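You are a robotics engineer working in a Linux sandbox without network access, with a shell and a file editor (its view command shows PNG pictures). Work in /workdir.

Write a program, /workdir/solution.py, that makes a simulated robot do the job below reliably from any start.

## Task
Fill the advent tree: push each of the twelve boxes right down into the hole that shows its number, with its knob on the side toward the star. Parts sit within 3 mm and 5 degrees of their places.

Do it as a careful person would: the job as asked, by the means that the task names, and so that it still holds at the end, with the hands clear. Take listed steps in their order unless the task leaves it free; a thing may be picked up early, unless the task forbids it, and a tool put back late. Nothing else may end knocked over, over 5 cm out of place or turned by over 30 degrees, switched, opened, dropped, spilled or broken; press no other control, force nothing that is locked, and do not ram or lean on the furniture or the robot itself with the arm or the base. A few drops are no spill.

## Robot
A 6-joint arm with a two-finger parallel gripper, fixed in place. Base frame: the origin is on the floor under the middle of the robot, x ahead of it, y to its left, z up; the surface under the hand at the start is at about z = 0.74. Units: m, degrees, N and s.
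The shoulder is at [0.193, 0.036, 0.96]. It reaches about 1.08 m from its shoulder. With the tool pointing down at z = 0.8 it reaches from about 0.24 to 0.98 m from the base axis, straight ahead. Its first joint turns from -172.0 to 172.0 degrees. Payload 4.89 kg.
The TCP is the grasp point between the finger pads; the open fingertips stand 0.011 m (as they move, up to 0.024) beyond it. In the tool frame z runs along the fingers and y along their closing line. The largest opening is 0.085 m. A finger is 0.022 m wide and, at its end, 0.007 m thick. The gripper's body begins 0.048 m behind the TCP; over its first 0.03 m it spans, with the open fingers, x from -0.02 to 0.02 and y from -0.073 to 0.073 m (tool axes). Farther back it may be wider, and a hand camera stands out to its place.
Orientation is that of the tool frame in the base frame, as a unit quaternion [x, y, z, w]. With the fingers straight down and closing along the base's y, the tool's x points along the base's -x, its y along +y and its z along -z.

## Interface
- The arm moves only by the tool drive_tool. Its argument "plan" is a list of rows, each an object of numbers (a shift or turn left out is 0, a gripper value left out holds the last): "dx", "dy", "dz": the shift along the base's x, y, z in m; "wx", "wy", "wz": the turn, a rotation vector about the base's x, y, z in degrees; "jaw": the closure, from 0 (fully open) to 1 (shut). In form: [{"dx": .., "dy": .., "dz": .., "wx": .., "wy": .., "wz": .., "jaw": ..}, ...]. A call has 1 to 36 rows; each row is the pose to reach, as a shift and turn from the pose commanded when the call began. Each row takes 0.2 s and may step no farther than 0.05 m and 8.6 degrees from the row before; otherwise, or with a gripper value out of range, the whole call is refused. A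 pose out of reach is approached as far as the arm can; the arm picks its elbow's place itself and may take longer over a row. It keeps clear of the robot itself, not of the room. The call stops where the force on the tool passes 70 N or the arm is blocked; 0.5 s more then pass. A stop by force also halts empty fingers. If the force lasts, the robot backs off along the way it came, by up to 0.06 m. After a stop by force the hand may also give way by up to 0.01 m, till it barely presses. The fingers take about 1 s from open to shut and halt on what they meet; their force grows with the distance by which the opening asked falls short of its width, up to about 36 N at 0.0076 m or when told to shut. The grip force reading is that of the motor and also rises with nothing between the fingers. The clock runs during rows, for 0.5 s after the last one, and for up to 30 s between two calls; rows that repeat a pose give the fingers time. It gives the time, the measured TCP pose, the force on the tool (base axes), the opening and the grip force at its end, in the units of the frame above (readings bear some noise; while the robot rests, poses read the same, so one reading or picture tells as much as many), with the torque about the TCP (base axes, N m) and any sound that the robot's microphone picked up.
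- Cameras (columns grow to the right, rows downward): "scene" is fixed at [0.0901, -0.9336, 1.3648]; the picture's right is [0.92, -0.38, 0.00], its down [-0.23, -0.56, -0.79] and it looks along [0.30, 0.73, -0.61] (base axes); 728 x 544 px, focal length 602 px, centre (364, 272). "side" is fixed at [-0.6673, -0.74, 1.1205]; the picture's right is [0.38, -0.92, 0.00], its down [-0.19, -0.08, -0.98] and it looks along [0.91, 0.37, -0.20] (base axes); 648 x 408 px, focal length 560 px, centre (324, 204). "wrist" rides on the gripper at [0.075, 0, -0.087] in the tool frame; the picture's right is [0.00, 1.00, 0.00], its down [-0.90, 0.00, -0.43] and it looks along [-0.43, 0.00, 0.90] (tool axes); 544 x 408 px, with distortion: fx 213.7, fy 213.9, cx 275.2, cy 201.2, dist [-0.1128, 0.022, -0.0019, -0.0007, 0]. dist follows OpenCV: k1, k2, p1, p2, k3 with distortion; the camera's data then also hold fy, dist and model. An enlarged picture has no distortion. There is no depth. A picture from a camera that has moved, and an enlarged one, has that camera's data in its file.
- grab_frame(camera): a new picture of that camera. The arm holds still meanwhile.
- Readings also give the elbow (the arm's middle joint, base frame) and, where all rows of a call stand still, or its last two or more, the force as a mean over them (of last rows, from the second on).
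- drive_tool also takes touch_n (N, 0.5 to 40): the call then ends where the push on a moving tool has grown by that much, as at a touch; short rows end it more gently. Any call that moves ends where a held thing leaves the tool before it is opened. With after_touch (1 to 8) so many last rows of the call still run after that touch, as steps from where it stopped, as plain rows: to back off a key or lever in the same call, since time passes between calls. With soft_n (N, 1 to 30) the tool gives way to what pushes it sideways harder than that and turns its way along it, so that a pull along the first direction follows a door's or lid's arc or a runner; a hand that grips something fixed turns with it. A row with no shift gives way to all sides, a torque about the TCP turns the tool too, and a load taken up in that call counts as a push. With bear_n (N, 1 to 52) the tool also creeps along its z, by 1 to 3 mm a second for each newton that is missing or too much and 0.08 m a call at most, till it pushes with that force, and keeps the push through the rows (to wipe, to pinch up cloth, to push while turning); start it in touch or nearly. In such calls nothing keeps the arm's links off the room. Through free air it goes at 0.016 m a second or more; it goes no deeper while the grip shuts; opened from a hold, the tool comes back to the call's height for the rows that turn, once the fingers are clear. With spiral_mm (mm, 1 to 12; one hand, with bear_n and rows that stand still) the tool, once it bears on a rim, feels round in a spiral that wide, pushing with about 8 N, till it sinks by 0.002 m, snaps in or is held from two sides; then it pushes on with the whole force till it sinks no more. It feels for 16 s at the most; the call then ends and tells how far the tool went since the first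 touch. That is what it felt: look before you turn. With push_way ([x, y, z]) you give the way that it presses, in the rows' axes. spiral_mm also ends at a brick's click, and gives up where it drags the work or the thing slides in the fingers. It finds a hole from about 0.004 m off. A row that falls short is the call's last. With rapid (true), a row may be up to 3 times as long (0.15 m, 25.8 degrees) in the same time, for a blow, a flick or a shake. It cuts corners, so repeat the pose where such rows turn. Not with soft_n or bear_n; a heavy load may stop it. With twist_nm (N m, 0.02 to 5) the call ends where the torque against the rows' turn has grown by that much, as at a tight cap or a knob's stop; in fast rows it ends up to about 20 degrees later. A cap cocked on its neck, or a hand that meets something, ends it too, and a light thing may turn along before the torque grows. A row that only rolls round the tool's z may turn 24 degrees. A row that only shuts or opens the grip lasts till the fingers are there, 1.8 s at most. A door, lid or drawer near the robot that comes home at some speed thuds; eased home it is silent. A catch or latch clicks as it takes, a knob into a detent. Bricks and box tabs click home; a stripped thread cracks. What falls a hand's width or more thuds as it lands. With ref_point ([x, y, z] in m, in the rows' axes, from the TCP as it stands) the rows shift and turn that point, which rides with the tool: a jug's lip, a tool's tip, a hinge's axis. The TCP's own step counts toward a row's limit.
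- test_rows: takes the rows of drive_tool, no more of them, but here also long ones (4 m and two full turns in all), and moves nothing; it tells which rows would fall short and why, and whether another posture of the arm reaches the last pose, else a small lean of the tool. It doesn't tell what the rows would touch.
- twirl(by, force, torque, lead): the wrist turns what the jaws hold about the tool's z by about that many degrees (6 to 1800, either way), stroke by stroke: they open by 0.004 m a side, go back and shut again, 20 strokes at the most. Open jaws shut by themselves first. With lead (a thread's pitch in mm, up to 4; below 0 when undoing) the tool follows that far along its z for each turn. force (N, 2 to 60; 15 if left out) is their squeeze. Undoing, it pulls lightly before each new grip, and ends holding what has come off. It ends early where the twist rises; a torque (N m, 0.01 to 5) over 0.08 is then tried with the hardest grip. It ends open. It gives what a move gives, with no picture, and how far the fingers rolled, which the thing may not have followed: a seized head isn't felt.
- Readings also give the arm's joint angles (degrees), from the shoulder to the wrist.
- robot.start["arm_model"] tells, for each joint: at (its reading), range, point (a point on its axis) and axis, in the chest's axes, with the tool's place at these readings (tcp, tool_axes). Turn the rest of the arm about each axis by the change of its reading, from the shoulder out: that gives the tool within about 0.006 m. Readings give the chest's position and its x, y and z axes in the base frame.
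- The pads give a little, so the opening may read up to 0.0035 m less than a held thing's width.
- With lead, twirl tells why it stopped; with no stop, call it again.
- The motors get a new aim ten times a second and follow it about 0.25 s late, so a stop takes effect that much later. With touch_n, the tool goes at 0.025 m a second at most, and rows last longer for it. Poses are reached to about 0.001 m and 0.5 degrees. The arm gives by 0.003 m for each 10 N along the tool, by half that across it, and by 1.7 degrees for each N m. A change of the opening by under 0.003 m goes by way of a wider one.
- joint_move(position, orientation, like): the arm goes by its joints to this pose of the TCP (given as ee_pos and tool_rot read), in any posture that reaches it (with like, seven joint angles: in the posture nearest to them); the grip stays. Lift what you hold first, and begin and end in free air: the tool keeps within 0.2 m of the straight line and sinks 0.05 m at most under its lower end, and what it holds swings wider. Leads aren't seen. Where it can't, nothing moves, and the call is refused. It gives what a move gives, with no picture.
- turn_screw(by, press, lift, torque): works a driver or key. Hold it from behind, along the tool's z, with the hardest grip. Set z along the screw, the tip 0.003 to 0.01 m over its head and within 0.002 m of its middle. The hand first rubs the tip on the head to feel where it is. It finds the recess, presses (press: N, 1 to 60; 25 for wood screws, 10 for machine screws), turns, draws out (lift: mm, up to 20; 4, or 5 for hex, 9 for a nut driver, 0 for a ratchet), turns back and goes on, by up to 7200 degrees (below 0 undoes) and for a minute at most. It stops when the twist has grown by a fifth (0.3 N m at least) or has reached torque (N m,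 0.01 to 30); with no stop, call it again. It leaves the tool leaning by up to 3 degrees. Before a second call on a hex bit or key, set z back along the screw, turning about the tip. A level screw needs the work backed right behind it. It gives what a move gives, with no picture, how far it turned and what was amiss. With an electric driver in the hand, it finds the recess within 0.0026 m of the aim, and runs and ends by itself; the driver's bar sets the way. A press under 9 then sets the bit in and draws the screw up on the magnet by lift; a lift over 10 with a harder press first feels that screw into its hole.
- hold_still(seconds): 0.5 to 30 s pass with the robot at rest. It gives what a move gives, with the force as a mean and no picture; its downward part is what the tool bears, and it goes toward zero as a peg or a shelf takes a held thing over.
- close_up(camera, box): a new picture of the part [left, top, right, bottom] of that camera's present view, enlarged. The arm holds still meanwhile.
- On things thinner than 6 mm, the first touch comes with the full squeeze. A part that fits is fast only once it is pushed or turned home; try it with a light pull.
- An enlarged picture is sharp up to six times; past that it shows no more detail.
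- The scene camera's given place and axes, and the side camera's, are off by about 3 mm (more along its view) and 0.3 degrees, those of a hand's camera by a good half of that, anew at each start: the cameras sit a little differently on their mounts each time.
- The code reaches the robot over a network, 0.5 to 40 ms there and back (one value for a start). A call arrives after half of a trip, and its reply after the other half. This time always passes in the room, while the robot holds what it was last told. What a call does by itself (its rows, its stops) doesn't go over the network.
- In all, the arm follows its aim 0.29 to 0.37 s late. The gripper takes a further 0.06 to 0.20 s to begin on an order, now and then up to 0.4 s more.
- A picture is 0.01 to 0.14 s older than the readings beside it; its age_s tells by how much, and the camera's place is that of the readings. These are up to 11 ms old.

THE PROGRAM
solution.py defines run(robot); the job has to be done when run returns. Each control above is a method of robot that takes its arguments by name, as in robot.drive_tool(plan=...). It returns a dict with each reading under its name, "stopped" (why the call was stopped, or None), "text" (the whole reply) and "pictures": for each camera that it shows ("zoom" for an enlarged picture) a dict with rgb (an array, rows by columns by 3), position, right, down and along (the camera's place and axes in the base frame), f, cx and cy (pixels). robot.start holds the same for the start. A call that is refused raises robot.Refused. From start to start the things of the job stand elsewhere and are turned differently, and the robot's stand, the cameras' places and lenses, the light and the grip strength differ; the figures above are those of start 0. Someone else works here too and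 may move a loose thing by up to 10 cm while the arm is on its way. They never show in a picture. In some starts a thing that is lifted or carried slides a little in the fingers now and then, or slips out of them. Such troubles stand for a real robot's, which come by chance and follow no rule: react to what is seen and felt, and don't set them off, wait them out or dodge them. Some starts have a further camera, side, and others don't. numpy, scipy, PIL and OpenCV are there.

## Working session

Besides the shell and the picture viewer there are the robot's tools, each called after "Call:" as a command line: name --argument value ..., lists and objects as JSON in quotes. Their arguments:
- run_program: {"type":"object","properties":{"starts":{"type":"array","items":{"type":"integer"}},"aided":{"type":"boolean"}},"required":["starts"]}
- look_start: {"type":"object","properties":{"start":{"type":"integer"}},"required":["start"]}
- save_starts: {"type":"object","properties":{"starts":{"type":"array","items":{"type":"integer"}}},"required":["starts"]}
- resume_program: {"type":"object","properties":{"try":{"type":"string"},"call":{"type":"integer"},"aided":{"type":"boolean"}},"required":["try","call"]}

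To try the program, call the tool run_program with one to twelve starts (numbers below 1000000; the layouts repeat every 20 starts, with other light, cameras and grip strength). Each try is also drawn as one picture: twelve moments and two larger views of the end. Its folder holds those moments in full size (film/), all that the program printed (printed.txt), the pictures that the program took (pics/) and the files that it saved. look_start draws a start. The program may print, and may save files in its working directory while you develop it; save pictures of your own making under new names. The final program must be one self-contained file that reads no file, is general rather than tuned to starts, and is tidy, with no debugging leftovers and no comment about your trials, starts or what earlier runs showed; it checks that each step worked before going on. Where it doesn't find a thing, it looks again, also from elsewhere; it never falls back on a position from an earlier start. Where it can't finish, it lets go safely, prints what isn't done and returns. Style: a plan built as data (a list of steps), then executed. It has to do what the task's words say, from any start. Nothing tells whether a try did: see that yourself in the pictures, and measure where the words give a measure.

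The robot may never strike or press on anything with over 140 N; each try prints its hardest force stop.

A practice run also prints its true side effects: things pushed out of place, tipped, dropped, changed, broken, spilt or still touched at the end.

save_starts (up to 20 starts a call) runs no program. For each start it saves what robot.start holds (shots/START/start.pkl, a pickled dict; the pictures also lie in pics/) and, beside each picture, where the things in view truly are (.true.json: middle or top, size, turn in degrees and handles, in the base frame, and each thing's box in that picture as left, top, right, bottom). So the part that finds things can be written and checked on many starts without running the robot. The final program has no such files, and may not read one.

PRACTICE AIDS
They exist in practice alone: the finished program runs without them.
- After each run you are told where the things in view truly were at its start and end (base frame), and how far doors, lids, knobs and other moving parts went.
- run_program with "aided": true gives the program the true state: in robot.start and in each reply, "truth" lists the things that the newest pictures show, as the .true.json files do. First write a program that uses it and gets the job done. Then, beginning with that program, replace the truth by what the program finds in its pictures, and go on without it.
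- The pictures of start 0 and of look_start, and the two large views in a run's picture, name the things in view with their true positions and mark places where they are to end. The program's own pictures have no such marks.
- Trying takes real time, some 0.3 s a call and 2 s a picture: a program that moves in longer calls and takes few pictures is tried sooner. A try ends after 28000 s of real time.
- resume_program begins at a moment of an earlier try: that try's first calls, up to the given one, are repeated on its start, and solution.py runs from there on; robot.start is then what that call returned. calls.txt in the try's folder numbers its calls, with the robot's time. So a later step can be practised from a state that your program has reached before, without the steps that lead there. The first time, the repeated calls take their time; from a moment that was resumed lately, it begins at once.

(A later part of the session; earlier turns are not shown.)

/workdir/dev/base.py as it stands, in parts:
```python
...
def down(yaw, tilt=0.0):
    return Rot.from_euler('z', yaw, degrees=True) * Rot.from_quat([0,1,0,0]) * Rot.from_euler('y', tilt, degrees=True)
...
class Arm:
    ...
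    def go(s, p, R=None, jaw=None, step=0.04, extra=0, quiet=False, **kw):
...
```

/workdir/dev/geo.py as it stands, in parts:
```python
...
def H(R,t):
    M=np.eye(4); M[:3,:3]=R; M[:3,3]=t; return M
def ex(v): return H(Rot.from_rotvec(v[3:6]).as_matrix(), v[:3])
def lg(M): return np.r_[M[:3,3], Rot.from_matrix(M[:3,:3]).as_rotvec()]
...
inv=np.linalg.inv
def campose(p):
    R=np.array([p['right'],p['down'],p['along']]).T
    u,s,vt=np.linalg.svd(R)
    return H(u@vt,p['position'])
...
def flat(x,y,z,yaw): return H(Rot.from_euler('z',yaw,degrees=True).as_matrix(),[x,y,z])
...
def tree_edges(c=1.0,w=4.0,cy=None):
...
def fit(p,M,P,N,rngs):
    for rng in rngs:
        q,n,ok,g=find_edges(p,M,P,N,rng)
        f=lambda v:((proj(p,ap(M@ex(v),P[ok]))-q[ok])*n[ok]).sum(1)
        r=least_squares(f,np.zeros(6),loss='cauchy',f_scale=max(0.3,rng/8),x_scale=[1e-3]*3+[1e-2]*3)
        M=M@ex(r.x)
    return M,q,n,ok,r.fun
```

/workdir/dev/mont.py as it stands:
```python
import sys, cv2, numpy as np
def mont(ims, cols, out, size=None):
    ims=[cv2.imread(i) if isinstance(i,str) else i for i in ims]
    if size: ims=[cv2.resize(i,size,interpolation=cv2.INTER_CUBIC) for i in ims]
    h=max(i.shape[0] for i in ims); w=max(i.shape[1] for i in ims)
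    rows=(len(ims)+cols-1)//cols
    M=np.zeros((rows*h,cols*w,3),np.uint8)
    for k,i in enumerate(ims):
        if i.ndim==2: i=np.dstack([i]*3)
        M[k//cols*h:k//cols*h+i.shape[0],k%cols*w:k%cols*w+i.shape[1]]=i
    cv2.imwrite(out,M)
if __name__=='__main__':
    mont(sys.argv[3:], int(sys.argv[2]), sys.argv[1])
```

View /workdir/m1.png

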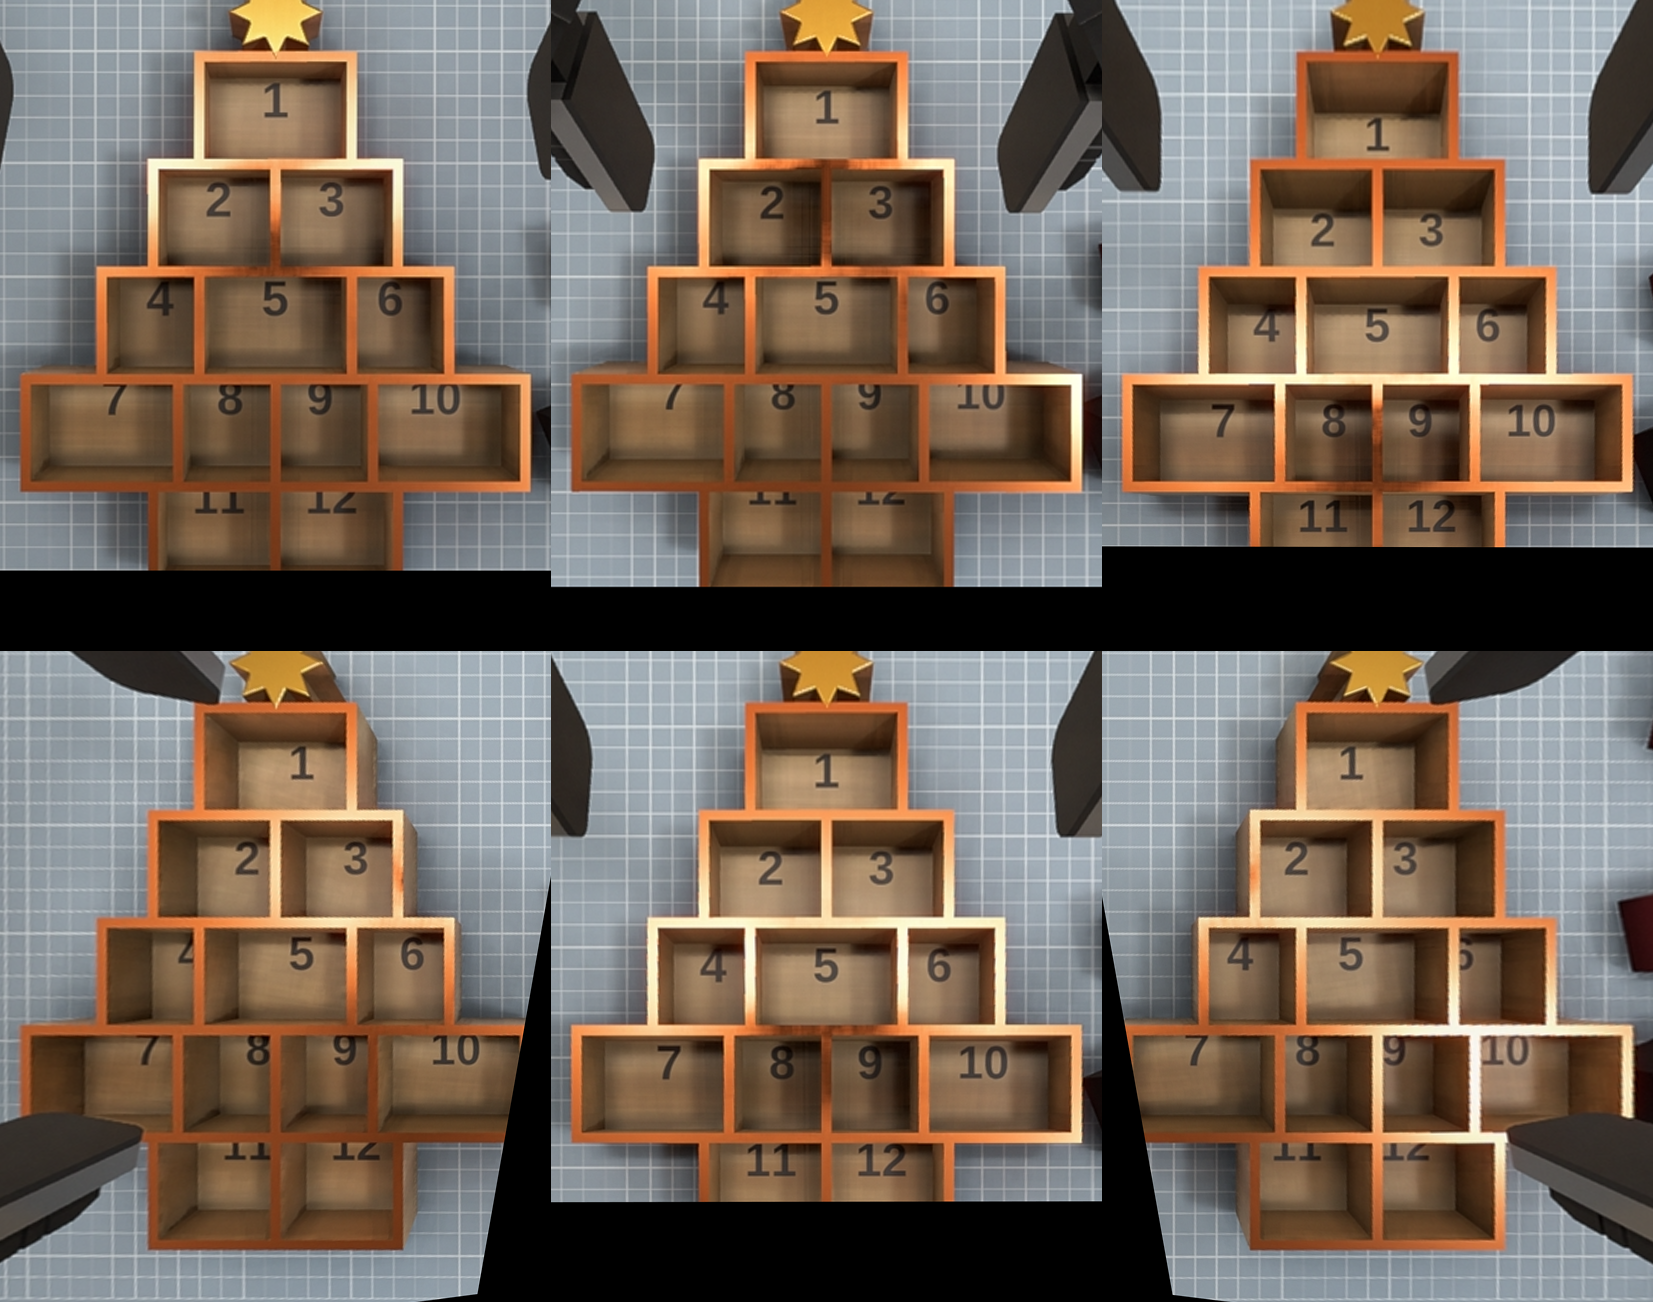

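```bash
cd /workdir/dev; cat > a2.py <<'EOF'
from geo import *
np.set_printoptions(suppress=True,linewidth=150)
obs=pickle.load(open('tobs.pkl','rb'))
W0=flat(0.5236,-0.3036,0.779,-135)
def f(v,wr=0.25):
    X=ex(v[:6]);W=W0@ex(v[6:12]);o=[]
    for p,M,*_ in obs[::2]:
        e=lg(inv(W)@campose(p)@X@M); o.append(np.r_[e[:3]*1000,e[3:]*1000*wr])
    return np.concatenate(o)
r=least_squares(f,np.zeros(12))
print('X',r.x[:3]*1000,np.degrees(r.x[3:6])); W=W0@ex(r.x[6:]); print(W[:3,3],Rot.from_matrix(W[:3,:3]).as_euler('xyz',degrees=True))
e=r.fun.reshape(-1,6); e[:,3:]=np.degrees(e[:,3:]/250); print(e.round(2))
for p,M,q,n,ok,rr in obs[::2]:
    T=H(Rot.from_quat(rr['tool_rot']).as_matrix(),rr['ee_pos'])
    K=inv(T)@campose(p); print((K[:3,3]*1000).round(1),K[:3,2].round(4),K[:3,0].round(4),rr['joint angles'])
log=pickle.load(open('/workdir/runs/003_start0/log.pkl','rb'))
ims=[r['pictures']['zoom']['rgb'][...,::-1] for t,r in log if t=='jaw'][2:]+[r['pictures']['zoom']['rgb'][...,::-1] for t,r in log if t in (1,)]+[r['pictures']['zoom']['rgb'][...,::-1] for t,r in log if t in (3,)][:1]
mont(ims,3,'/workdir/m1.png')
EOF
python3 a2.py
```

```text
X [ 0.00134363  0.68558633 -0.51496368] [-0.03371907  0.1844246   0.084617  ]
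[ 0.52303857 -0.30356284  0.77878733] [  -0.04710471    0.04916466 -135.07578978]
[[ 0.18 -1.02  0.17 -0.04 -0.09  0.  ]
 [ 0.43 -0.68  0.42  0.05  0.06  0.  ]
 [ 0.2   0.23  0.19 -0.01  0.   -0.02]
 [ 0.5   0.39 -0.13  0.04  0.04 -0.01]
 [ 0.55  0.14  0.01 -0.02  0.01 -0.01]
 [-2.9  -0.08  0.04 -0.    0.    0.04]
 [ 0.33 -0.3   0.03 -0.    0.02 -0.02]
 [ 0.37  0.26 -0.56  0.01 -0.08  0.02]
 [ 0.3   0.49 -0.1   0.05  0.02  0.  ]
 [-0.44  0.36 -0.06 -0.01  0.    0.  ]
 [ 0.49  0.21 -0.   -0.06  0.02 -0.01]]Traceback (most recent call last):
  File "/workdir/dev/a2.py", line 14, in <module>
    T=H(Rot.from_quat(rr['tool_rot']).as_matrix(),rr['ee_pos'])
                      ~~^^^^^^^^^^^^
KeyError: 'tool_rot'
```

View /workdir/m1.png

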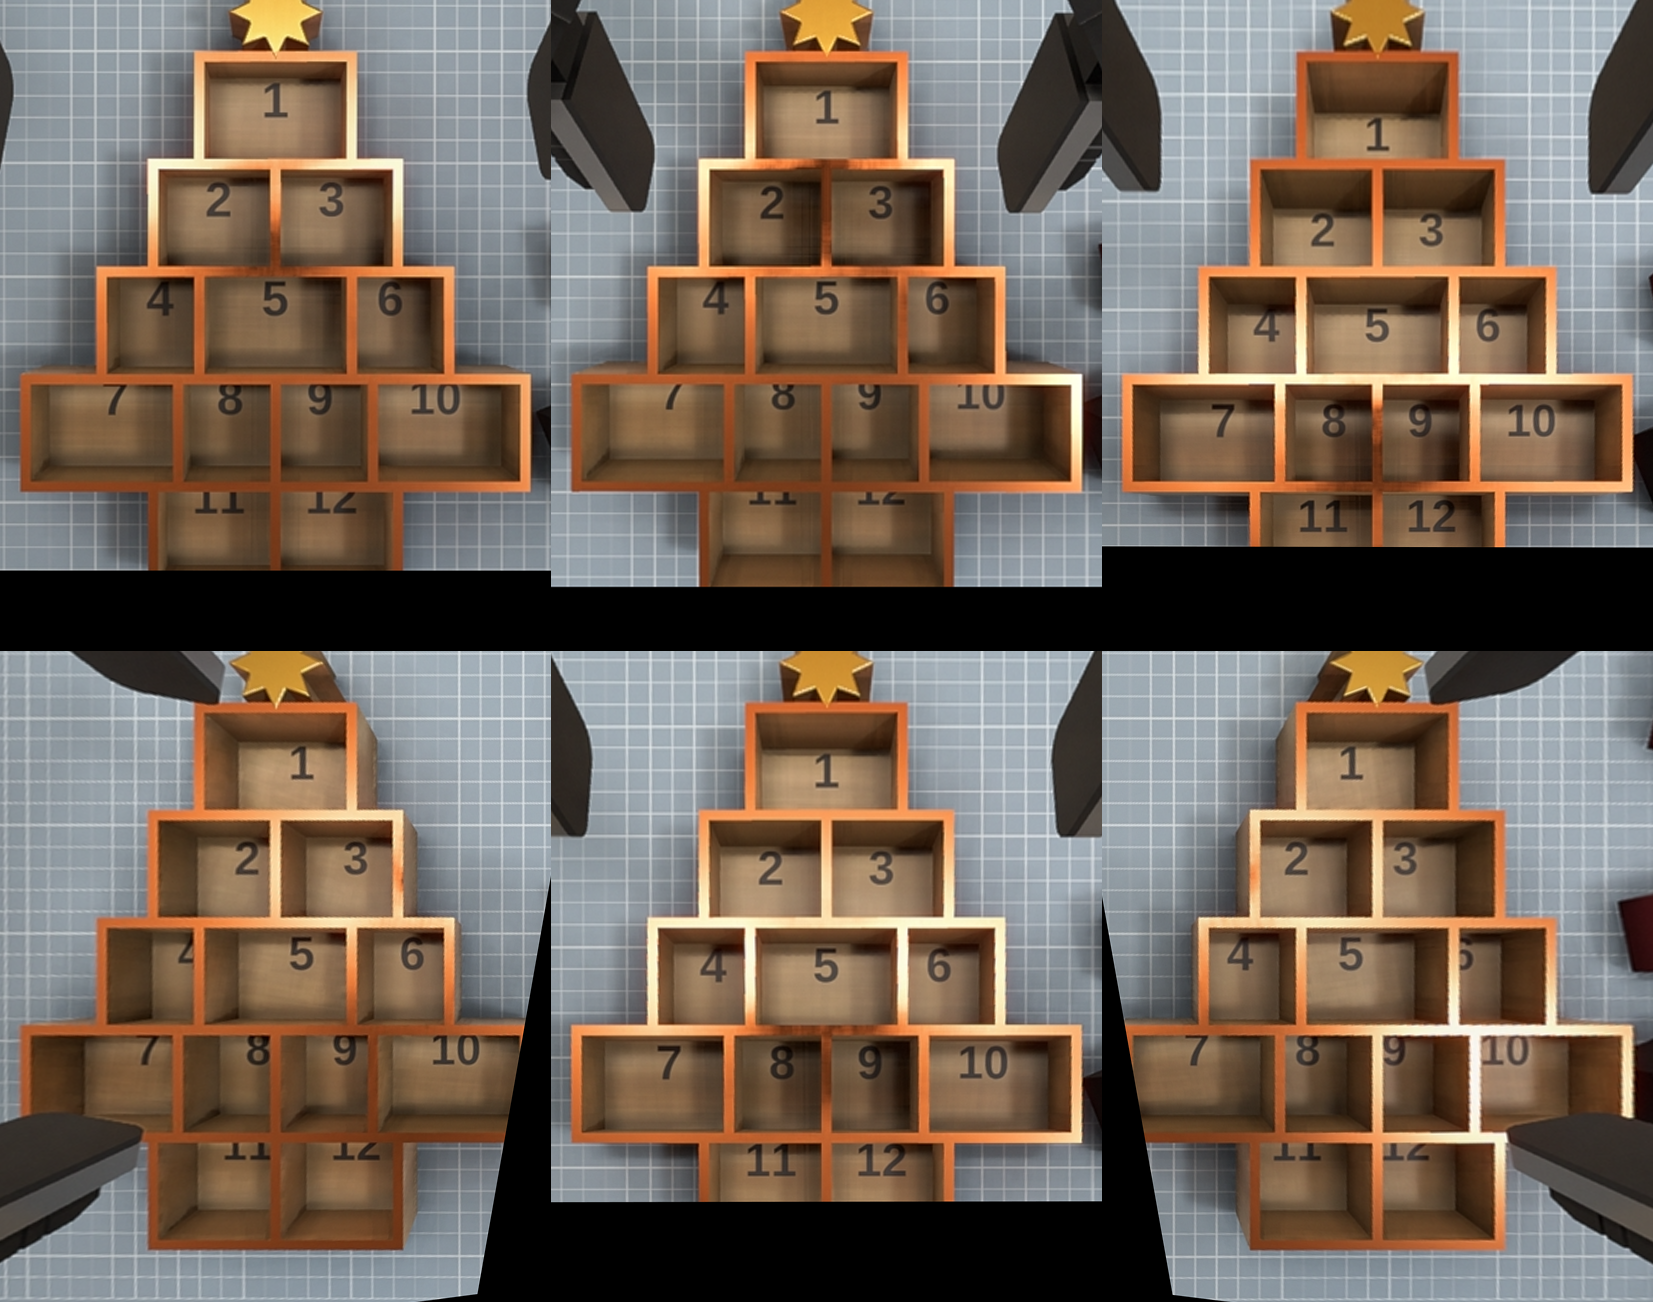

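```bash
cd /workdir; cat dev/base.py > solution.py; cat >> solution.py <<'EOF'

def run(robot):
    a = Arm(robot)
    T = {t['name']: t for t in robot.start['truth']}
    log = []
    tr = T['advent tree']
    c = np.array(tr['centre']); c[2]=0.779
    yaw = tr['yaw'] + 90
    p0 = c+[0,0,0.065]
    a.go(p0, down(yaw), jaw=0.8)
    def snap(tag):
        log.append((tag,a.p.copy(),a.R.as_matrix(),dict(a.last),robot.close_up(camera='wrist', box=[175,90,375,240])))
    snap('0')
    for ax in ([1,0,0],[0,1,0],[0,0,1]):
        ax=np.array(ax)
        for d in [0.03,-0.03,-0.03,0.03]+[0.0003]*4+[-0.0003]*8+[0.001]*3+[-0.001]*3:
            a.go(a.p+ax*d, extra=1, quiet=True); snap(str(ax*d))
    for d in [10,-10,-10,10,0.2,0.2,0.2,-0.2,-0.2,-0.2,-0.2]:
        a.go(a.p, Rot.from_euler('z',d,degrees=True)*a.R, extra=1, quiet=True); snap('yaw %s'%d)
    for ax in 'xy':
      for d in [3,-3,-3,3]:
        a.go(a.p, Rot.from_euler(ax,d,degrees=True)*a.R, extra=1, quiet=True); snap('%s %s'%(ax,d))
    pickle.dump(log, open('log.pkl','wb'))
EOF
cd dev; python3 - <<'EOF'
from geo import *
log=pickle.load(open('/workdir/runs/003_start0/log.pkl','rb'))
ims=[r['pictures']['zoom']['rgb'][...,::-1] for t,r in log if t=='jaw'][2:]+[r['pictures']['zoom']['rgb'][...,::-1] for t,r in log if t in (1,)]+[r['pictures']['zoom']['rgb'][...,::-1] for t,r in log if t in (3,)][:1]
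mont(ims,3,'/workdir/m1.png')
EOF
```

```text
(no output)
```

Call:
run_program --starts '[0]' --aided true

```text
start 0: the program ran to its end; ended at 96 s after 172 calls; force stops 0; side effects: none; picture: runs/004_start0/film.png
truly, at the start (base frame, m): day one box middle [0.497, -0.51, 0.77], turned -60.0 degrees; day two box middle [0.684, 0.012, 0.77], turned 102.0 degrees; day three box middle [0.282, -0.51, 0.77], turned -154.0 degrees; day four box middle [0.578, -0.049, 0.77], turned 51.0 degrees; day five box middle [0.841, -0.184, 0.77], turned -56.0 degrees; day six box middle [0.435, -0.424, 0.77], turned 147.0 degrees; day seven box middle [0.72, -0.175, 0.77], turned 104.0 degrees; day eight box middle [0.342, -0.605, 0.77], turned -18.0 degrees; day nine box middle [0.759, -0.098, 0.77], turned -1.0 degrees; day ten box middle [0.281, -0.327, 0.77], turned 152.0 degrees; day eleven box middle [0.794, -0.285, 0.77], turned 151.0 degrees; day twelve box middle [0.388, -0.37, 0.77], turned -113.0 degrees; advent tree middle [0.536, -0.316, 0.765], turned -135.0 degrees; advent project board middle [0.53, -0.311, 0.744], turned -135.0 degrees
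truly, at the end (base frame, m): day one box middle [0.497, -0.51, 0.77], turned -60.0 degrees; day two box middle [0.684, 0.012, 0.77], turned 102.0 degrees; day three box middle [0.282, -0.51, 0.77], turned -154.0 degrees; day four box middle [0.578, -0.049, 0.77], turned 51.0 degrees; day five box middle [0.841, -0.184, 0.77], turned -56.0 degrees; day six box middle [0.435, -0.424, 0.77], turned 147.0 degrees; day seven box middle [0.72, -0.175, 0.77], turned 104.0 degrees; day eight box middle [0.342, -0.605, 0.77], turned -18.0 degrees; day nine box middle [0.759, -0.098, 0.77], turned -1.0 degrees; day ten box middle [0.281, -0.327, 0.77], turned 152.0 degrees; day eleven box middle [0.794, -0.285, 0.77], turned 151.0 degrees; day twelve box middle [0.388, -0.37, 0.77], turned -113.0 degrees; advent tree middle [0.536, -0.316, 0.765], turned -135.0 degrees; advent project board middle [0.53, -0.311, 0.744], turned -135.0 degrees
go t 2.3 cmd [ 0.536 -0.316  0.844] err [-1.   1.   1.8] [ 0.11 -0.04 -0.03] F [0.9, 0.1, -0.3] [0.0, 0.01, -0.02] gap 0.0171 0.1  []
```

View /workdir/m1.png

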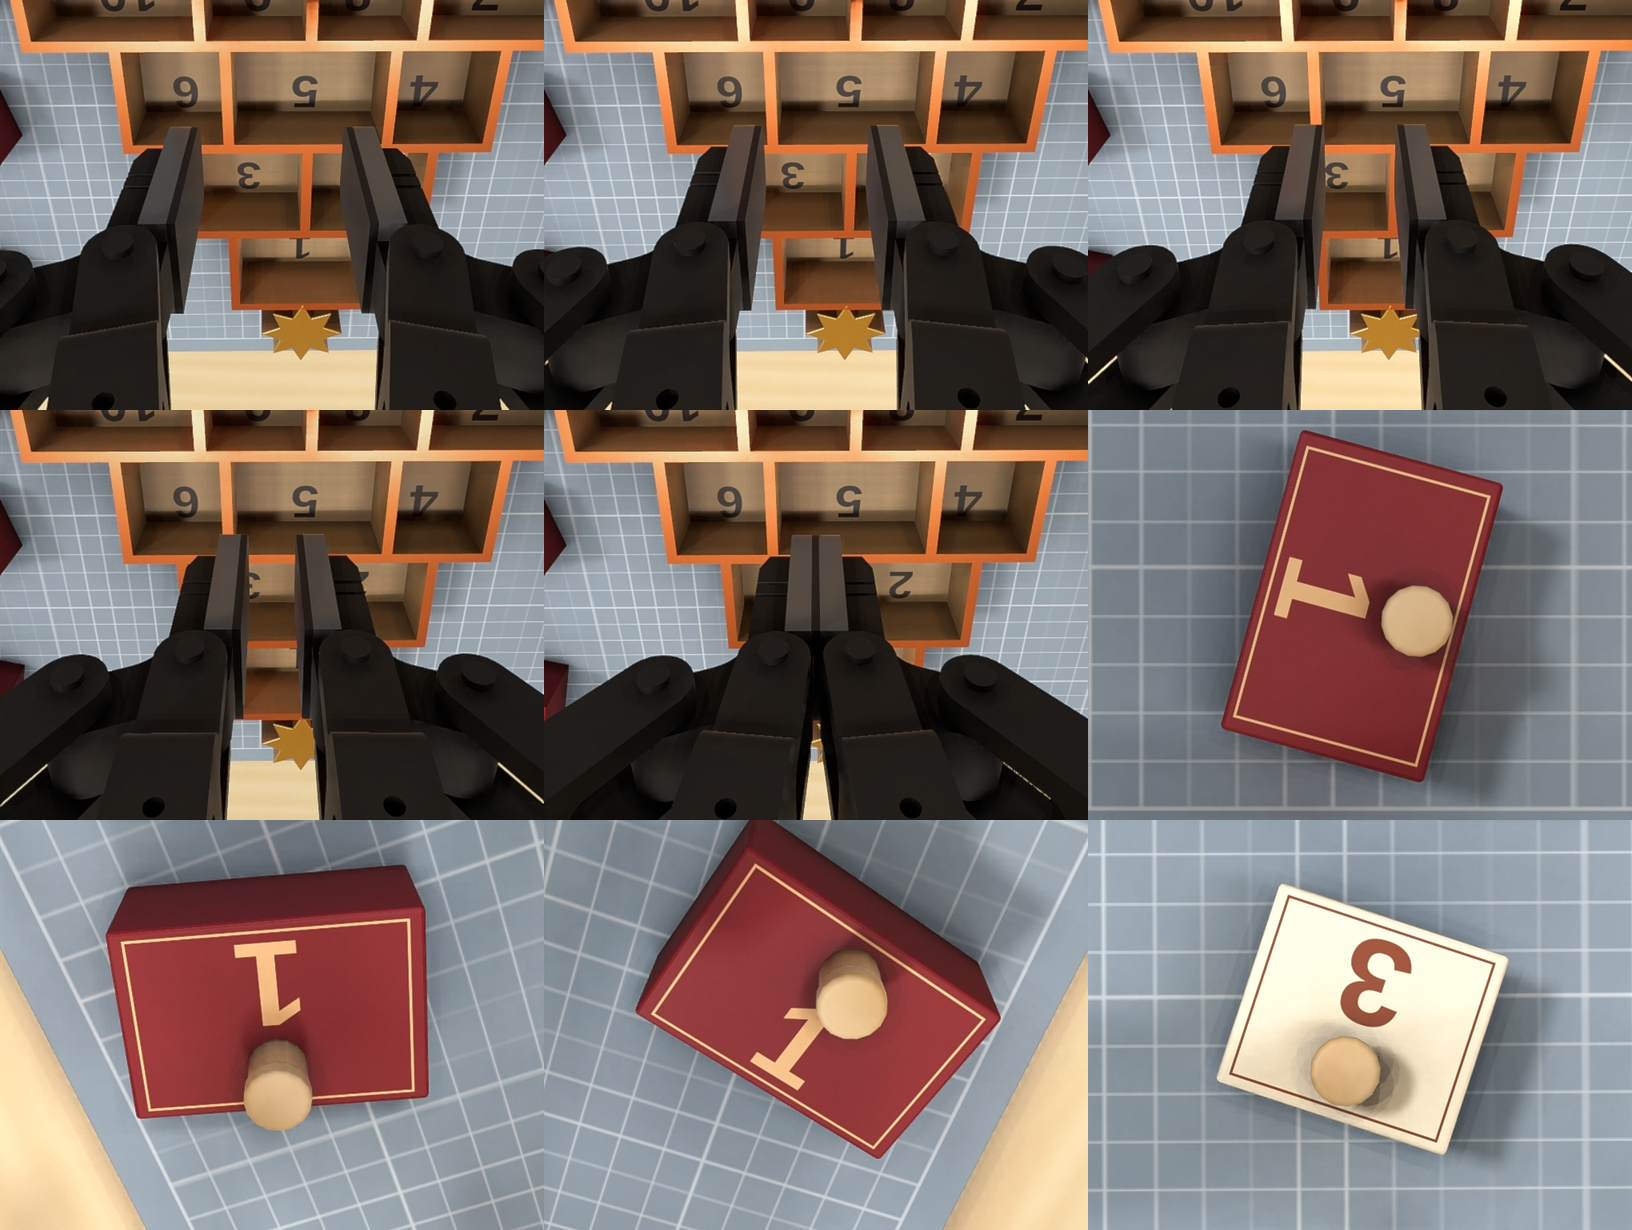

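```bash
cd /workdir/dev; cat > a3.py <<'EOF'
from geo import *
np.set_printoptions(suppress=True,linewidth=190,precision=2,formatter={'float':lambda x:'%5.2f'%x})
log=pickle.load(open('/workdir/runs/004_start0/log.pkl','rb'))
W=flat(0.52304,-0.30356,0.7788,-135.05)
P,N=tree_edges(0.85,4.15)
X=ex(np.r_[0,0.00069,-0.0005,np.radians([-0.034,0.184,0.085])])
s,c=np.sin(np.radians(25.5)),np.cos(np.radians(25.5))
K=H(np.array([[0,1,0],[-c,0,-s],[-s,0,c]]).T,[0.075,0,-0.087])
for tag,cp,cR,rd,r in log:
    p=r['pictures']['zoom']; C=campose(p)
    M=inv(C@X)@W
    k=p['f']/np.linalg.norm(M[:3,3])/1000
    M,q,n,ok,res=fit(p,M,P,N,[3*k,2*k,k,2.5,2.5])
    Tt=W@inv(M)@inv(X)@inv(K); Tr=C@inv(K)
    er=lambda T:np.r_[(T[:3,3]-cp)*1000,np.degrees(Rot.from_matrix(T[:3,:3]@cR.T).as_rotvec())]
    print('%-26s'%tag,'true',er(Tt),'read',er(Tr),'t-r',(er(Tt)-er(Tr))[:3], (np.array(rd['ee_pos'])-cp)*1000)
EOF
python3 a3.py
```

```text
0                          true [-1.70  0.84  2.30  0.15  0.13  0.02] read [-1.47  0.49  2.20  0.22 -0.00 -0.01] t-r [-0.23  0.36  0.09] [-1.00  1.00  1.80]
[0.03 0.   0.  ]           true [-2.26  0.85  1.18  0.23 -0.05  0.07] read [-2.60  0.30  1.34  0.27 -0.09  0.03] t-r [ 0.34  0.55 -0.15] [-2.20  0.60  0.90]
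[-0.03 -0.   -0.  ]        true [-3.41  1.22  2.70  0.19 -0.17  0.07] read [-3.80  0.86  2.79  0.24 -0.22  0.03] t-r [ 0.39  0.36 -0.08] [-3.20  1.20  2.40]
[-0.03 -0.   -0.  ]        true [-3.26  1.94  1.20  0.21 -0.15  0.08] read [-3.34  1.47  1.45  0.25 -0.19  0.03] t-r [ 0.08  0.47 -0.25] [-2.70  1.60  0.80]
[0.03 0.   0.  ]           true [-2.42  1.38  1.16  0.25  0.00  0.07] read [-2.87  0.92  1.35  0.26 -0.09  0.06] t-r [ 0.45  0.46 -0.19] [-2.00  1.20  1.00]
[0.0003 0.     0.    ]     true [-1.91  1.01  1.22  0.22 -0.07  0.07] read [-1.99  0.42  1.29  0.27 -0.15  0.06] t-r [ 0.08  0.59 -0.08] [-1.40  0.70  0.90]
[0.0003 0.     0.    ]     true [-1.29  0.60  1.17  0.24 -0.09  0.07] read [-1.30  0.31  1.29  0.26 -0.14  0.06] t-r [ 0.01  0.29 -0.12] [-1.00  0.30  0.60]
[0.0003 0.     0.    ]     true [-1.58  0.62  0.14  0.21 -0.09  0.07] read [-1.88  0.20  0.31  0.26 -0.16  0.04] t-r [ 0.30  0.42 -0.17] [-1.30  0.50 -0.20]
[0.0003 0.     0.    ]     true [-0.98  0.26  0.11  0.22 -0.11  0.07] read [-1.03 -0.11  0.19  0.25 -0.13  0.05] t-r [ 0.05  0.37 -0.08] [-0.70  0.00 -0.20]
[-0.0003 -0.     -0.    ]  true [-0.69  0.26  0.16  0.19 -0.12  0.07] read [-0.72 -0.11  0.19  0.25 -0.13  0.05] t-r [ 0.03  0.36 -0.03] [-0.40 -0.10 -0.10]
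[-0.0003 -0.     -0.    ]  true [-0.41  0.25  0.13  0.21 -0.12  0.07] read [-0.43 -0.11  0.19  0.25 -0.13  0.05] t-r [ 0.01  0.36 -0.06] [-0.10 -0.10 -0.20]
[-0.0003 -0.     -0.    ]  true [-0.09  0.25  0.15  0.20 -0.12  0.07] read [-0.13 -0.11  0.19  0.25 -0.13  0.04] t-r [ 0.04  0.36 -0.04] [ 0.20 -0.10 -0.20]
[-0.0003 -0.     -0.    ]  true [-0.72  0.60  0.18  0.21 -0.10  0.07] read [-0.97  0.18  0.33  0.25 -0.17  0.04] t-r [ 0.26  0.42 -0.14] [-0.50  0.50 -0.20]
[-0.0003 -0.     -0.    ]  true [-0.39  0.62  0.14  0.22 -0.09  0.07] read [-0.68  0.29  0.32  0.25 -0.16  0.04] t-r [ 0.30  0.33 -0.18] [-0.20  0.50 -0.30]
[-0.0003 -0.     -0.    ]  true [-0.09  0.62  0.14  0.22 -0.09  0.07] read [-0.38  0.29  0.32  0.25 -0.16  0.04] t-r [ 0.29  0.33 -0.17] [ 0.10  0.50 -0.30]
[-0.0003 -0.     -0.    ]  true [-0.17 -0.38  0.09  0.26 -0.07  0.07] read [-0.32 -0.81  0.49  0.26 -0.14  0.03] t-r [ 0.16  0.43 -0.40] [-0.00 -0.60 -0.10]
[-0.0003 -0.     -0.    ]  true [-0.46 -0.11  0.94  0.26 -0.07  0.07] read [-0.60 -0.42  1.01  0.24 -0.15  0.05] t-r [ 0.14  0.31 -0.07] [-0.20 -0.40  0.90]
[0.001 0.    0.   ]        true [-0.51 -0.39  0.86  0.21 -0.07  0.08] read [-0.84 -0.91  0.98  0.26 -0.14  0.03] t-r [ 0.33  0.52 -0.12] [-0.30 -0.50  0.60]
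[0.001 0.    0.   ]        true [-0.22  0.18  0.83  0.21 -0.10  0.07] read [-0.42 -0.28  1.08  0.26 -0.13  0.05] t-r [ 0.20  0.46 -0.25] [-0.00  0.00  0.40]
[0.001 0.    0.   ]        true [-0.27 -0.20  0.81  0.20 -0.09  0.07] read [-0.51 -0.58  0.98  0.27 -0.14  0.04] t-r [ 0.24  0.38 -0.17] [-0.00 -0.30  0.50]
[-0.001 -0.    -0.   ]     true [-0.26  0.14  0.86  0.20 -0.11  0.07] read [-0.41 -0.44  1.02  0.25 -0.16  0.02] t-r [ 0.14  0.58 -0.16] [-0.00  0.10  0.60]
[-0.001 -0.    -0.   ]     true [-0.17  0.51  0.90  0.20 -0.11  0.07] read [-0.39 -0.02  1.02  0.24 -0.16  0.04] t-r [ 0.22  0.54 -0.12] [ 0.10  0.40  0.50]
[-0.001 -0.    -0.   ]     true [-0.60  0.02  0.85  0.20 -0.12  0.07] read [-0.69 -0.50  0.91  0.25 -0.15  0.06] t-r [ 0.09  0.52 -0.05] [-0.10 -0.20  0.50]
[0.   0.03 0.  ]           true [-1.06  1.34 -0.30  0.14 -0.10  0.07] read [-1.41  0.65 -0.07  0.22 -0.14  0.05] t-r [ 0.35  0.70 -0.23] [-0.60  1.10 -0.30]
[-0.   -0.03 -0.  ]        true [-2.00 -0.09 -1.24  0.30 -0.06  0.08] read [-2.21 -0.33 -1.35  0.31 -0.15  0.04] t-r [ 0.21  0.24  0.11] [-1.70 -0.20 -1.50]
[-0.   -0.03 -0.  ]        true [-1.26  0.93 -1.24  0.33 -0.12  0.09] read [-1.42  0.77 -1.05  0.31 -0.14  0.03] t-r [ 0.16  0.15 -0.18] [-0.90  0.80 -1.30]
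[0.   0.03 0.  ]           true [-1.81  0.47 -0.31  0.17 -0.09  0.06] read [-1.96  0.14 -0.24  0.22 -0.18  0.04] t-r [ 0.15  0.33 -0.07] [-1.50  0.30 -0.50]
[0.     0.0003 0.    ]     true [-1.91  0.04 -0.53  0.24 -0.09  0.05] read [-2.10 -0.30 -0.40  0.26 -0.16  0.03] t-r [ 0.19  0.35 -0.13] [-1.60 -0.10 -0.60]
[0.     0.0003 0.    ]     true [-0.55  0.31 -0.56  0.24 -0.07  0.07] read [-0.84 -0.20 -0.32  0.26 -0.13  0.03] t-r [ 0.29  0.51 -0.23] [-0.30  0.10 -0.80]
[0.     0.0003 0.    ]     true [-0.57  0.01 -0.49  0.22 -0.08  0.07] read [-0.83 -0.61 -0.31  0.26 -0.14  0.03] t-r [ 0.27  0.62 -0.17] [-0.30 -0.20 -0.70]
[0.     0.0003 0.    ]     true [-0.19  0.67 -0.46  0.20 -0.10  0.07] read [-0.40  0.20 -0.30  0.25 -0.14  0.05] t-r [ 0.21  0.47 -0.16] [ 0.20  0.40 -1.00]
[-0.     -0.0003 -0.    ]  true [-0.60 -0.02 -0.48  0.21 -0.09  0.07] read [-0.81 -0.64 -0.38  0.24 -0.16  0.02] t-r [ 0.20  0.62 -0.10] [-0.30 -0.30 -0.80]
[-0.     -0.0003 -0.    ]  true [-0.58  0.31 -0.45  0.21 -0.10  0.07] read [-0.80 -0.34 -0.37  0.24 -0.16  0.03] t-r [ 0.22  0.66 -0.08] [-0.30  0.10 -0.80]
[-0.     -0.0003 -0.    ]  true [-0.59  0.61 -0.47  0.21 -0.09  0.07] read [-0.81 -0.04 -0.38  0.24 -0.16  0.02] t-r [ 0.22  0.65 -0.09] [-0.30  0.40 -0.80]
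[-0.     -0.0003 -0.    ]  true [-0.59  0.91 -0.47  0.21 -0.09  0.07] read [-0.81  0.25 -0.38  0.24 -0.16  0.03] t-r [ 0.22  0.65 -0.09] [-0.30  0.70 -0.80]
[-0.     -0.0003 -0.    ]  true [-0.93  0.23 -0.48  0.23 -0.07  0.07] read [-1.02 -0.22 -0.20  0.25 -0.14  0.04] t-r [ 0.08  0.45 -0.28] [-0.50  0.00 -0.80]
[-0.     -0.0003 -0.    ]  true [-0.92  0.57 -0.46  0.23 -0.07  0.08] read [-0.92  0.08 -0.20  0.24 -0.14  0.04] t-r [-0.01  0.49 -0.26] [-0.50  0.40 -0.80]
[-0.     -0.0003 -0.    ]  true [ 0.03  0.52 -0.51  0.21 -0.07  0.08] read [-0.10  0.02 -0.41  0.27 -0.15  0.04] t-r [ 0.13  0.51 -0.10] [ 0.20  0.30 -0.90]
[-0.     -0.0003 -0.    ]  true [-0.33  0.01  0.38  0.20 -0.13  0.06] read [-0.50 -0.62  0.61  0.25 -0.15  0.04] t-r [ 0.18  0.62 -0.23] [ 0.10 -0.40 -0.10]
[0.    0.001 0.   ]        true [ 0.16  0.05  0.24  0.23 -0.09  0.08] read [ 0.01 -0.31  0.41  0.25 -0.15  0.05] t-r [ 0.15  0.36 -0.17] [ 0.40 -0.10 -0.00]
[0.    0.001 0.   ]        true [-0.35  0.39  0.33  0.22 -0.07  0.07] read [-0.70 -0.02  0.52  0.25 -0.16  0.04] t-r [ 0.34  0.42 -0.19] [-0.10  0.00 -0.00]
[0.    0.001 0.   ]        true [-0.38 -0.63  0.26  0.23 -0.08  0.07] read [-0.70 -1.02  0.41  0.25 -0.15  0.04] t-r [ 0.32  0.39 -0.15] [-0.10 -1.00 -0.10]
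[-0.    -0.001 -0.   ]     true [-0.37  0.34  0.28  0.24 -0.07  0.07] read [-0.70 -0.02  0.41  0.25 -0.15  0.03] t-r [ 0.33  0.36 -0.13] [-0.10  0.00 -0.00]
[-0.    -0.001 -0.   ]     true [-0.16 -0.62  0.23  0.22 -0.09  0.07] read [-0.33 -1.09  0.47  0.27 -0.13  0.03] t-r [ 0.17  0.46 -0.24] [ 0.30 -1.00 -0.10]
[-0.    -0.001 -0.   ]     true [-0.55 -0.54  0.27  0.19 -0.12  0.07] read [-0.91 -0.79  0.29  0.27 -0.15  0.04] t-r [ 0.36  0.25 -0.02] [-0.10 -0.80 -0.00]
[0.   0.   0.03]           true [-0.21  0.57 -0.57  0.21 -0.10  0.08] read [-0.49  0.17 -0.47  0.24 -0.16  0.04] t-r [ 0.28  0.41 -0.10] [ 0.10  0.40 -1.00]
[-0.   -0.   -0.03]        true [ 1.31  0.92 -0.55  0.22 -0.08  0.08] read [ 1.08  0.52 -0.23  0.27 -0.13  0.05] t-r [ 0.23  0.40 -0.33] [ 1.60  0.50 -0.80]
[-0.   -0.   -0.03]        true [ 0.22  0.04 -0.18  0.25 -0.06  0.07] read [ 0.08 -0.39 -0.02  0.26 -0.14  0.05] t-r [ 0.14  0.43 -0.16] [ 0.60 -0.30 -0.30]
[0.   0.   0.03]           true [ 0.59  0.56  0.28  0.17 -0.11  0.08] read [ 0.03 -0.00  0.52  0.25 -0.16  0.06] t-r [ 0.56  0.56 -0.24] [ 0.60  0.10 -0.00]
[0.     0.     0.0003]     true [ 0.07  0.27 -0.06  0.21 -0.10  0.07] read [ 0.01 -0.07  0.09  0.27 -0.15  0.06] t-r [ 0.06  0.34 -0.15] [ 0.50  0.10 -0.40]
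[0.     0.     0.0003]     true [ 0.10  0.24  0.69  0.21 -0.08  0.07] read [-0.10 -0.13  0.72  0.24 -0.15  0.04] t-r [ 0.21  0.37 -0.02] [ 0.50  0.00  0.40]
[0.     0.     0.0003]     true [ 0.06  0.27  0.34  0.20 -0.10  0.07] read [-0.11 -0.12  0.41  0.25 -0.14  0.04] t-r [ 0.17  0.40 -0.06] [ 0.50  0.00  0.00]
[0.     0.     0.0003]     true [ 0.08  0.27  0.06  0.19 -0.09  0.07] read [-0.11 -0.12  0.11  0.25 -0.15  0.04] t-r [ 0.19  0.39 -0.05] [ 0.50  0.00 -0.30]
[-0.     -0.     -0.0003]  true [-0.80  0.55  0.40  0.25 -0.07  0.07] read [-1.09  0.11  0.50  0.27 -0.16  0.04] t-r [ 0.29  0.44 -0.10] [-0.60  0.50 -0.10]
[-0.     -0.     -0.0003]  true [-0.87  0.65 -0.28  0.21 -0.10  0.08] read [-0.99  0.32 -0.01  0.28 -0.16  0.03] t-r [ 0.13  0.33 -0.27] [-0.40  0.50 -0.60]
[-0.     -0.     -0.0003]  true [-0.85  0.61  0.28  0.23 -0.09  0.07] read [-0.99  0.32  0.40  0.28 -0.16  0.03] t-r [ 0.14  0.29 -0.12] [-0.40  0.50 -0.20]
[-0.     -0.     -0.0003]  true [-0.17  0.38 -0.27  0.23 -0.07  0.08] read [-0.40  0.10 -0.10  0.26 -0.15  0.05] t-r [ 0.23  0.28 -0.17] [ 0.10  0.00 -0.50]
[-0.     -0.     -0.0003]  true [-0.24  0.32  0.05  0.23 -0.08  0.07] read [-0.51  0.10  0.20  0.26 -0.15  0.04] t-r [ 0.27  0.23 -0.14] [ 0.10 -0.10 -0.10]
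[-0.     -0.     -0.0003]  true [-0.24  0.32  0.36  0.23 -0.08  0.07] read [-0.51  0.10  0.50  0.26 -0.15  0.04] t-r [ 0.26  0.22 -0.14] [ 0.10 -0.10  0.20]
[-0.     -0.     -0.0003]  true [-0.25  0.31  0.65  0.23 -0.08  0.07] read [-0.51  0.10  0.80  0.26 -0.15  0.04] t-r [ 0.26  0.21 -0.14] [ 0.10 -0.10  0.50]
[-0.     -0.     -0.0003]  true [-0.29  0.34 -0.08  0.22 -0.11  0.07] read [-0.42 -0.02  0.00  0.25 -0.15  0.03] t-r [ 0.13  0.36 -0.09] [-0.00  0.00 -0.30]
[0.    0.    0.001]        true [-0.62 -0.58 -0.02  0.19 -0.07  0.07] read [-0.82 -1.10  0.19  0.26 -0.14  0.04] t-r [ 0.21  0.52 -0.21] [-0.40 -0.80 -0.40]
[0.    0.    0.001]        true [-0.40  0.13  0.68  0.17 -0.13  0.07] read [-0.49 -0.42  0.62  0.24 -0.15  0.05] t-r [ 0.08  0.55  0.06] [ 0.20 -0.30  0.40]
[0.    0.    0.001]        true [-0.44  0.07 -0.38  0.20 -0.13  0.07] read [-0.50 -0.41 -0.39  0.25 -0.15  0.05] t-r [ 0.06  0.47  0.01] [ 0.10 -0.30 -0.70]
[-0.    -0.    -0.001]     true [-0.40  0.05 -0.43  0.20 -0.10  0.07] read [-0.50 -0.42 -0.39  0.24 -0.15  0.04] t-r [ 0.11  0.47 -0.05] [-0.00 -0.30 -0.80]
[-0.    -0.    -0.001]     true [-0.41  0.06  0.64  0.19 -0.10  0.07] read [-0.50 -0.43  0.72  0.24 -0.15  0.04] t-r [ 0.09  0.49 -0.08] [-0.10 -0.30  0.20]
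[-0.    -0.    -0.001]     true [-0.13  0.70 -0.13  0.21 -0.07  0.08] read [-0.44  0.31  0.07  0.27 -0.12  0.04] t-r [ 0.31  0.40 -0.20] [ 0.20  0.40 -0.30]
yaw 10                     true [-0.17  0.66  0.54  0.22 -0.10 -0.29] read [-0.43  0.13  0.73  0.26 -0.12 -0.32] t-r [ 0.26  0.53 -0.19] [ 0.20  0.60  0.20]
yaw -10                    true [-0.19  0.70 -0.55  0.22 -0.09  0.06] read [-0.41  0.28 -0.29  0.25 -0.15  0.03] t-r [ 0.21  0.42 -0.26] [ 0.10  0.40 -0.90]
yaw -10                    true [-0.25  0.74 -0.52  0.21 -0.13 -0.03] read [-0.29  0.20 -0.44  0.25 -0.17 -0.06] t-r [ 0.04  0.54 -0.08] [-0.00  0.40 -0.90]
yaw 10                     true [-0.57 -0.27  0.49  0.23 -0.08 -0.12] read [-0.90 -0.86  0.68  0.27 -0.14 -0.15] t-r [ 0.33  0.59 -0.19] [-0.00 -0.50  0.20]
yaw 0.2                    true [-0.56 -0.23  0.44  0.23 -0.08 -0.35] read [-0.93 -0.79  0.57  0.27 -0.13 -0.38] t-r [ 0.38  0.56 -0.13] [-0.00 -0.40  0.20]
yaw 0.2                    true [-0.57 -0.24  0.44  0.23 -0.09 -0.06] read [-0.64 -0.85  0.41  0.26 -0.16 -0.09] t-r [ 0.07  0.61  0.03] [-0.00 -0.40  0.10]
yaw 0.2                    true [-0.56 -0.23  0.45  0.23 -0.09 -0.26] read [-0.64 -0.85  0.41  0.26 -0.16 -0.29] t-r [ 0.07  0.62  0.04] [-0.00 -0.40  0.20]
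yaw -0.2                   true [-0.57 -0.24  0.46  0.22 -0.09 -0.06] read [-0.64 -0.85  0.41  0.26 -0.16 -0.09] t-r [ 0.07  0.61  0.05] [-0.00 -0.40  0.20]
yaw -0.2                   true [-0.58 -0.24  0.45  0.22 -0.09  0.14] read [-0.64 -0.85  0.41  0.26 -0.16  0.11] t-r [ 0.06  0.60  0.04] [-0.00 -0.50  0.20]
yaw -0.2                   true [-0.56 -0.25  0.44  0.23 -0.08 -0.15] read [-0.72 -0.71  0.59  0.26 -0.14 -0.18] t-r [ 0.16  0.46 -0.16] [-0.00 -0.50  0.10]
yaw -0.2                   true [-0.55 -0.23  0.44  0.23 -0.08  0.05] read [-0.72 -0.71  0.59  0.26 -0.14  0.02] t-r [ 0.16  0.48 -0.15] [-0.00 -0.40  0.20]
x 3                        true [-0.11  0.29  0.52  0.02 -0.10  0.04] read [-0.22 -0.16  0.70  0.08 -0.14  0.01] t-r [ 0.11  0.45 -0.18] [ 0.20  0.00 -0.00]
x -3                       true [-0.17  0.56  0.47  0.17 -0.07  0.04] read [-0.34  0.09  0.64  0.20 -0.14  0.01] t-r [ 0.17  0.47 -0.17] [ 0.10  0.30 -0.00]
x -3                       true [-0.52  0.15  0.47  0.29 -0.04  0.04] read [-0.79 -0.42  0.58  0.32 -0.11 -0.00] t-r [ 0.26  0.57 -0.12] [-0.20 -0.30 -0.00]
x 3                        true [-0.60 -0.34  0.39  0.17 -0.06  0.04] read [-1.05 -0.76  0.41  0.23 -0.13  0.01] t-r [ 0.45  0.43 -0.02] [-0.20 -0.70  0.10]
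y 3                        true [-1.09  0.40  0.56 -0.11  0.04  0.02] read [-1.58 -0.13  0.72 -0.06 -0.01 -0.02] t-r [ 0.48  0.54 -0.16] [-1.10  0.20  0.30]
y -3                       true [-0.64 -0.01  0.56 -0.14  0.08  0.02] read [-0.81 -0.39  0.57 -0.11  0.03 -0.00] t-r [ 0.17  0.38 -0.02] [-0.50  0.10  0.30]
y -3                       true [-0.67  0.51  0.01 -0.10 -0.06  0.01] read [-0.97  0.00  0.27 -0.04 -0.15 -0.01] t-r [ 0.30  0.51 -0.26] [-0.10  0.00 -0.30]
y 3                        true [-1.22  0.55 -0.32 -0.17 -0.02  0.02] read [-1.46  0.08 -0.12 -0.14 -0.06  0.00] t-r [ 0.24  0.48 -0.20] [-1.00  0.40 -0.60]
```

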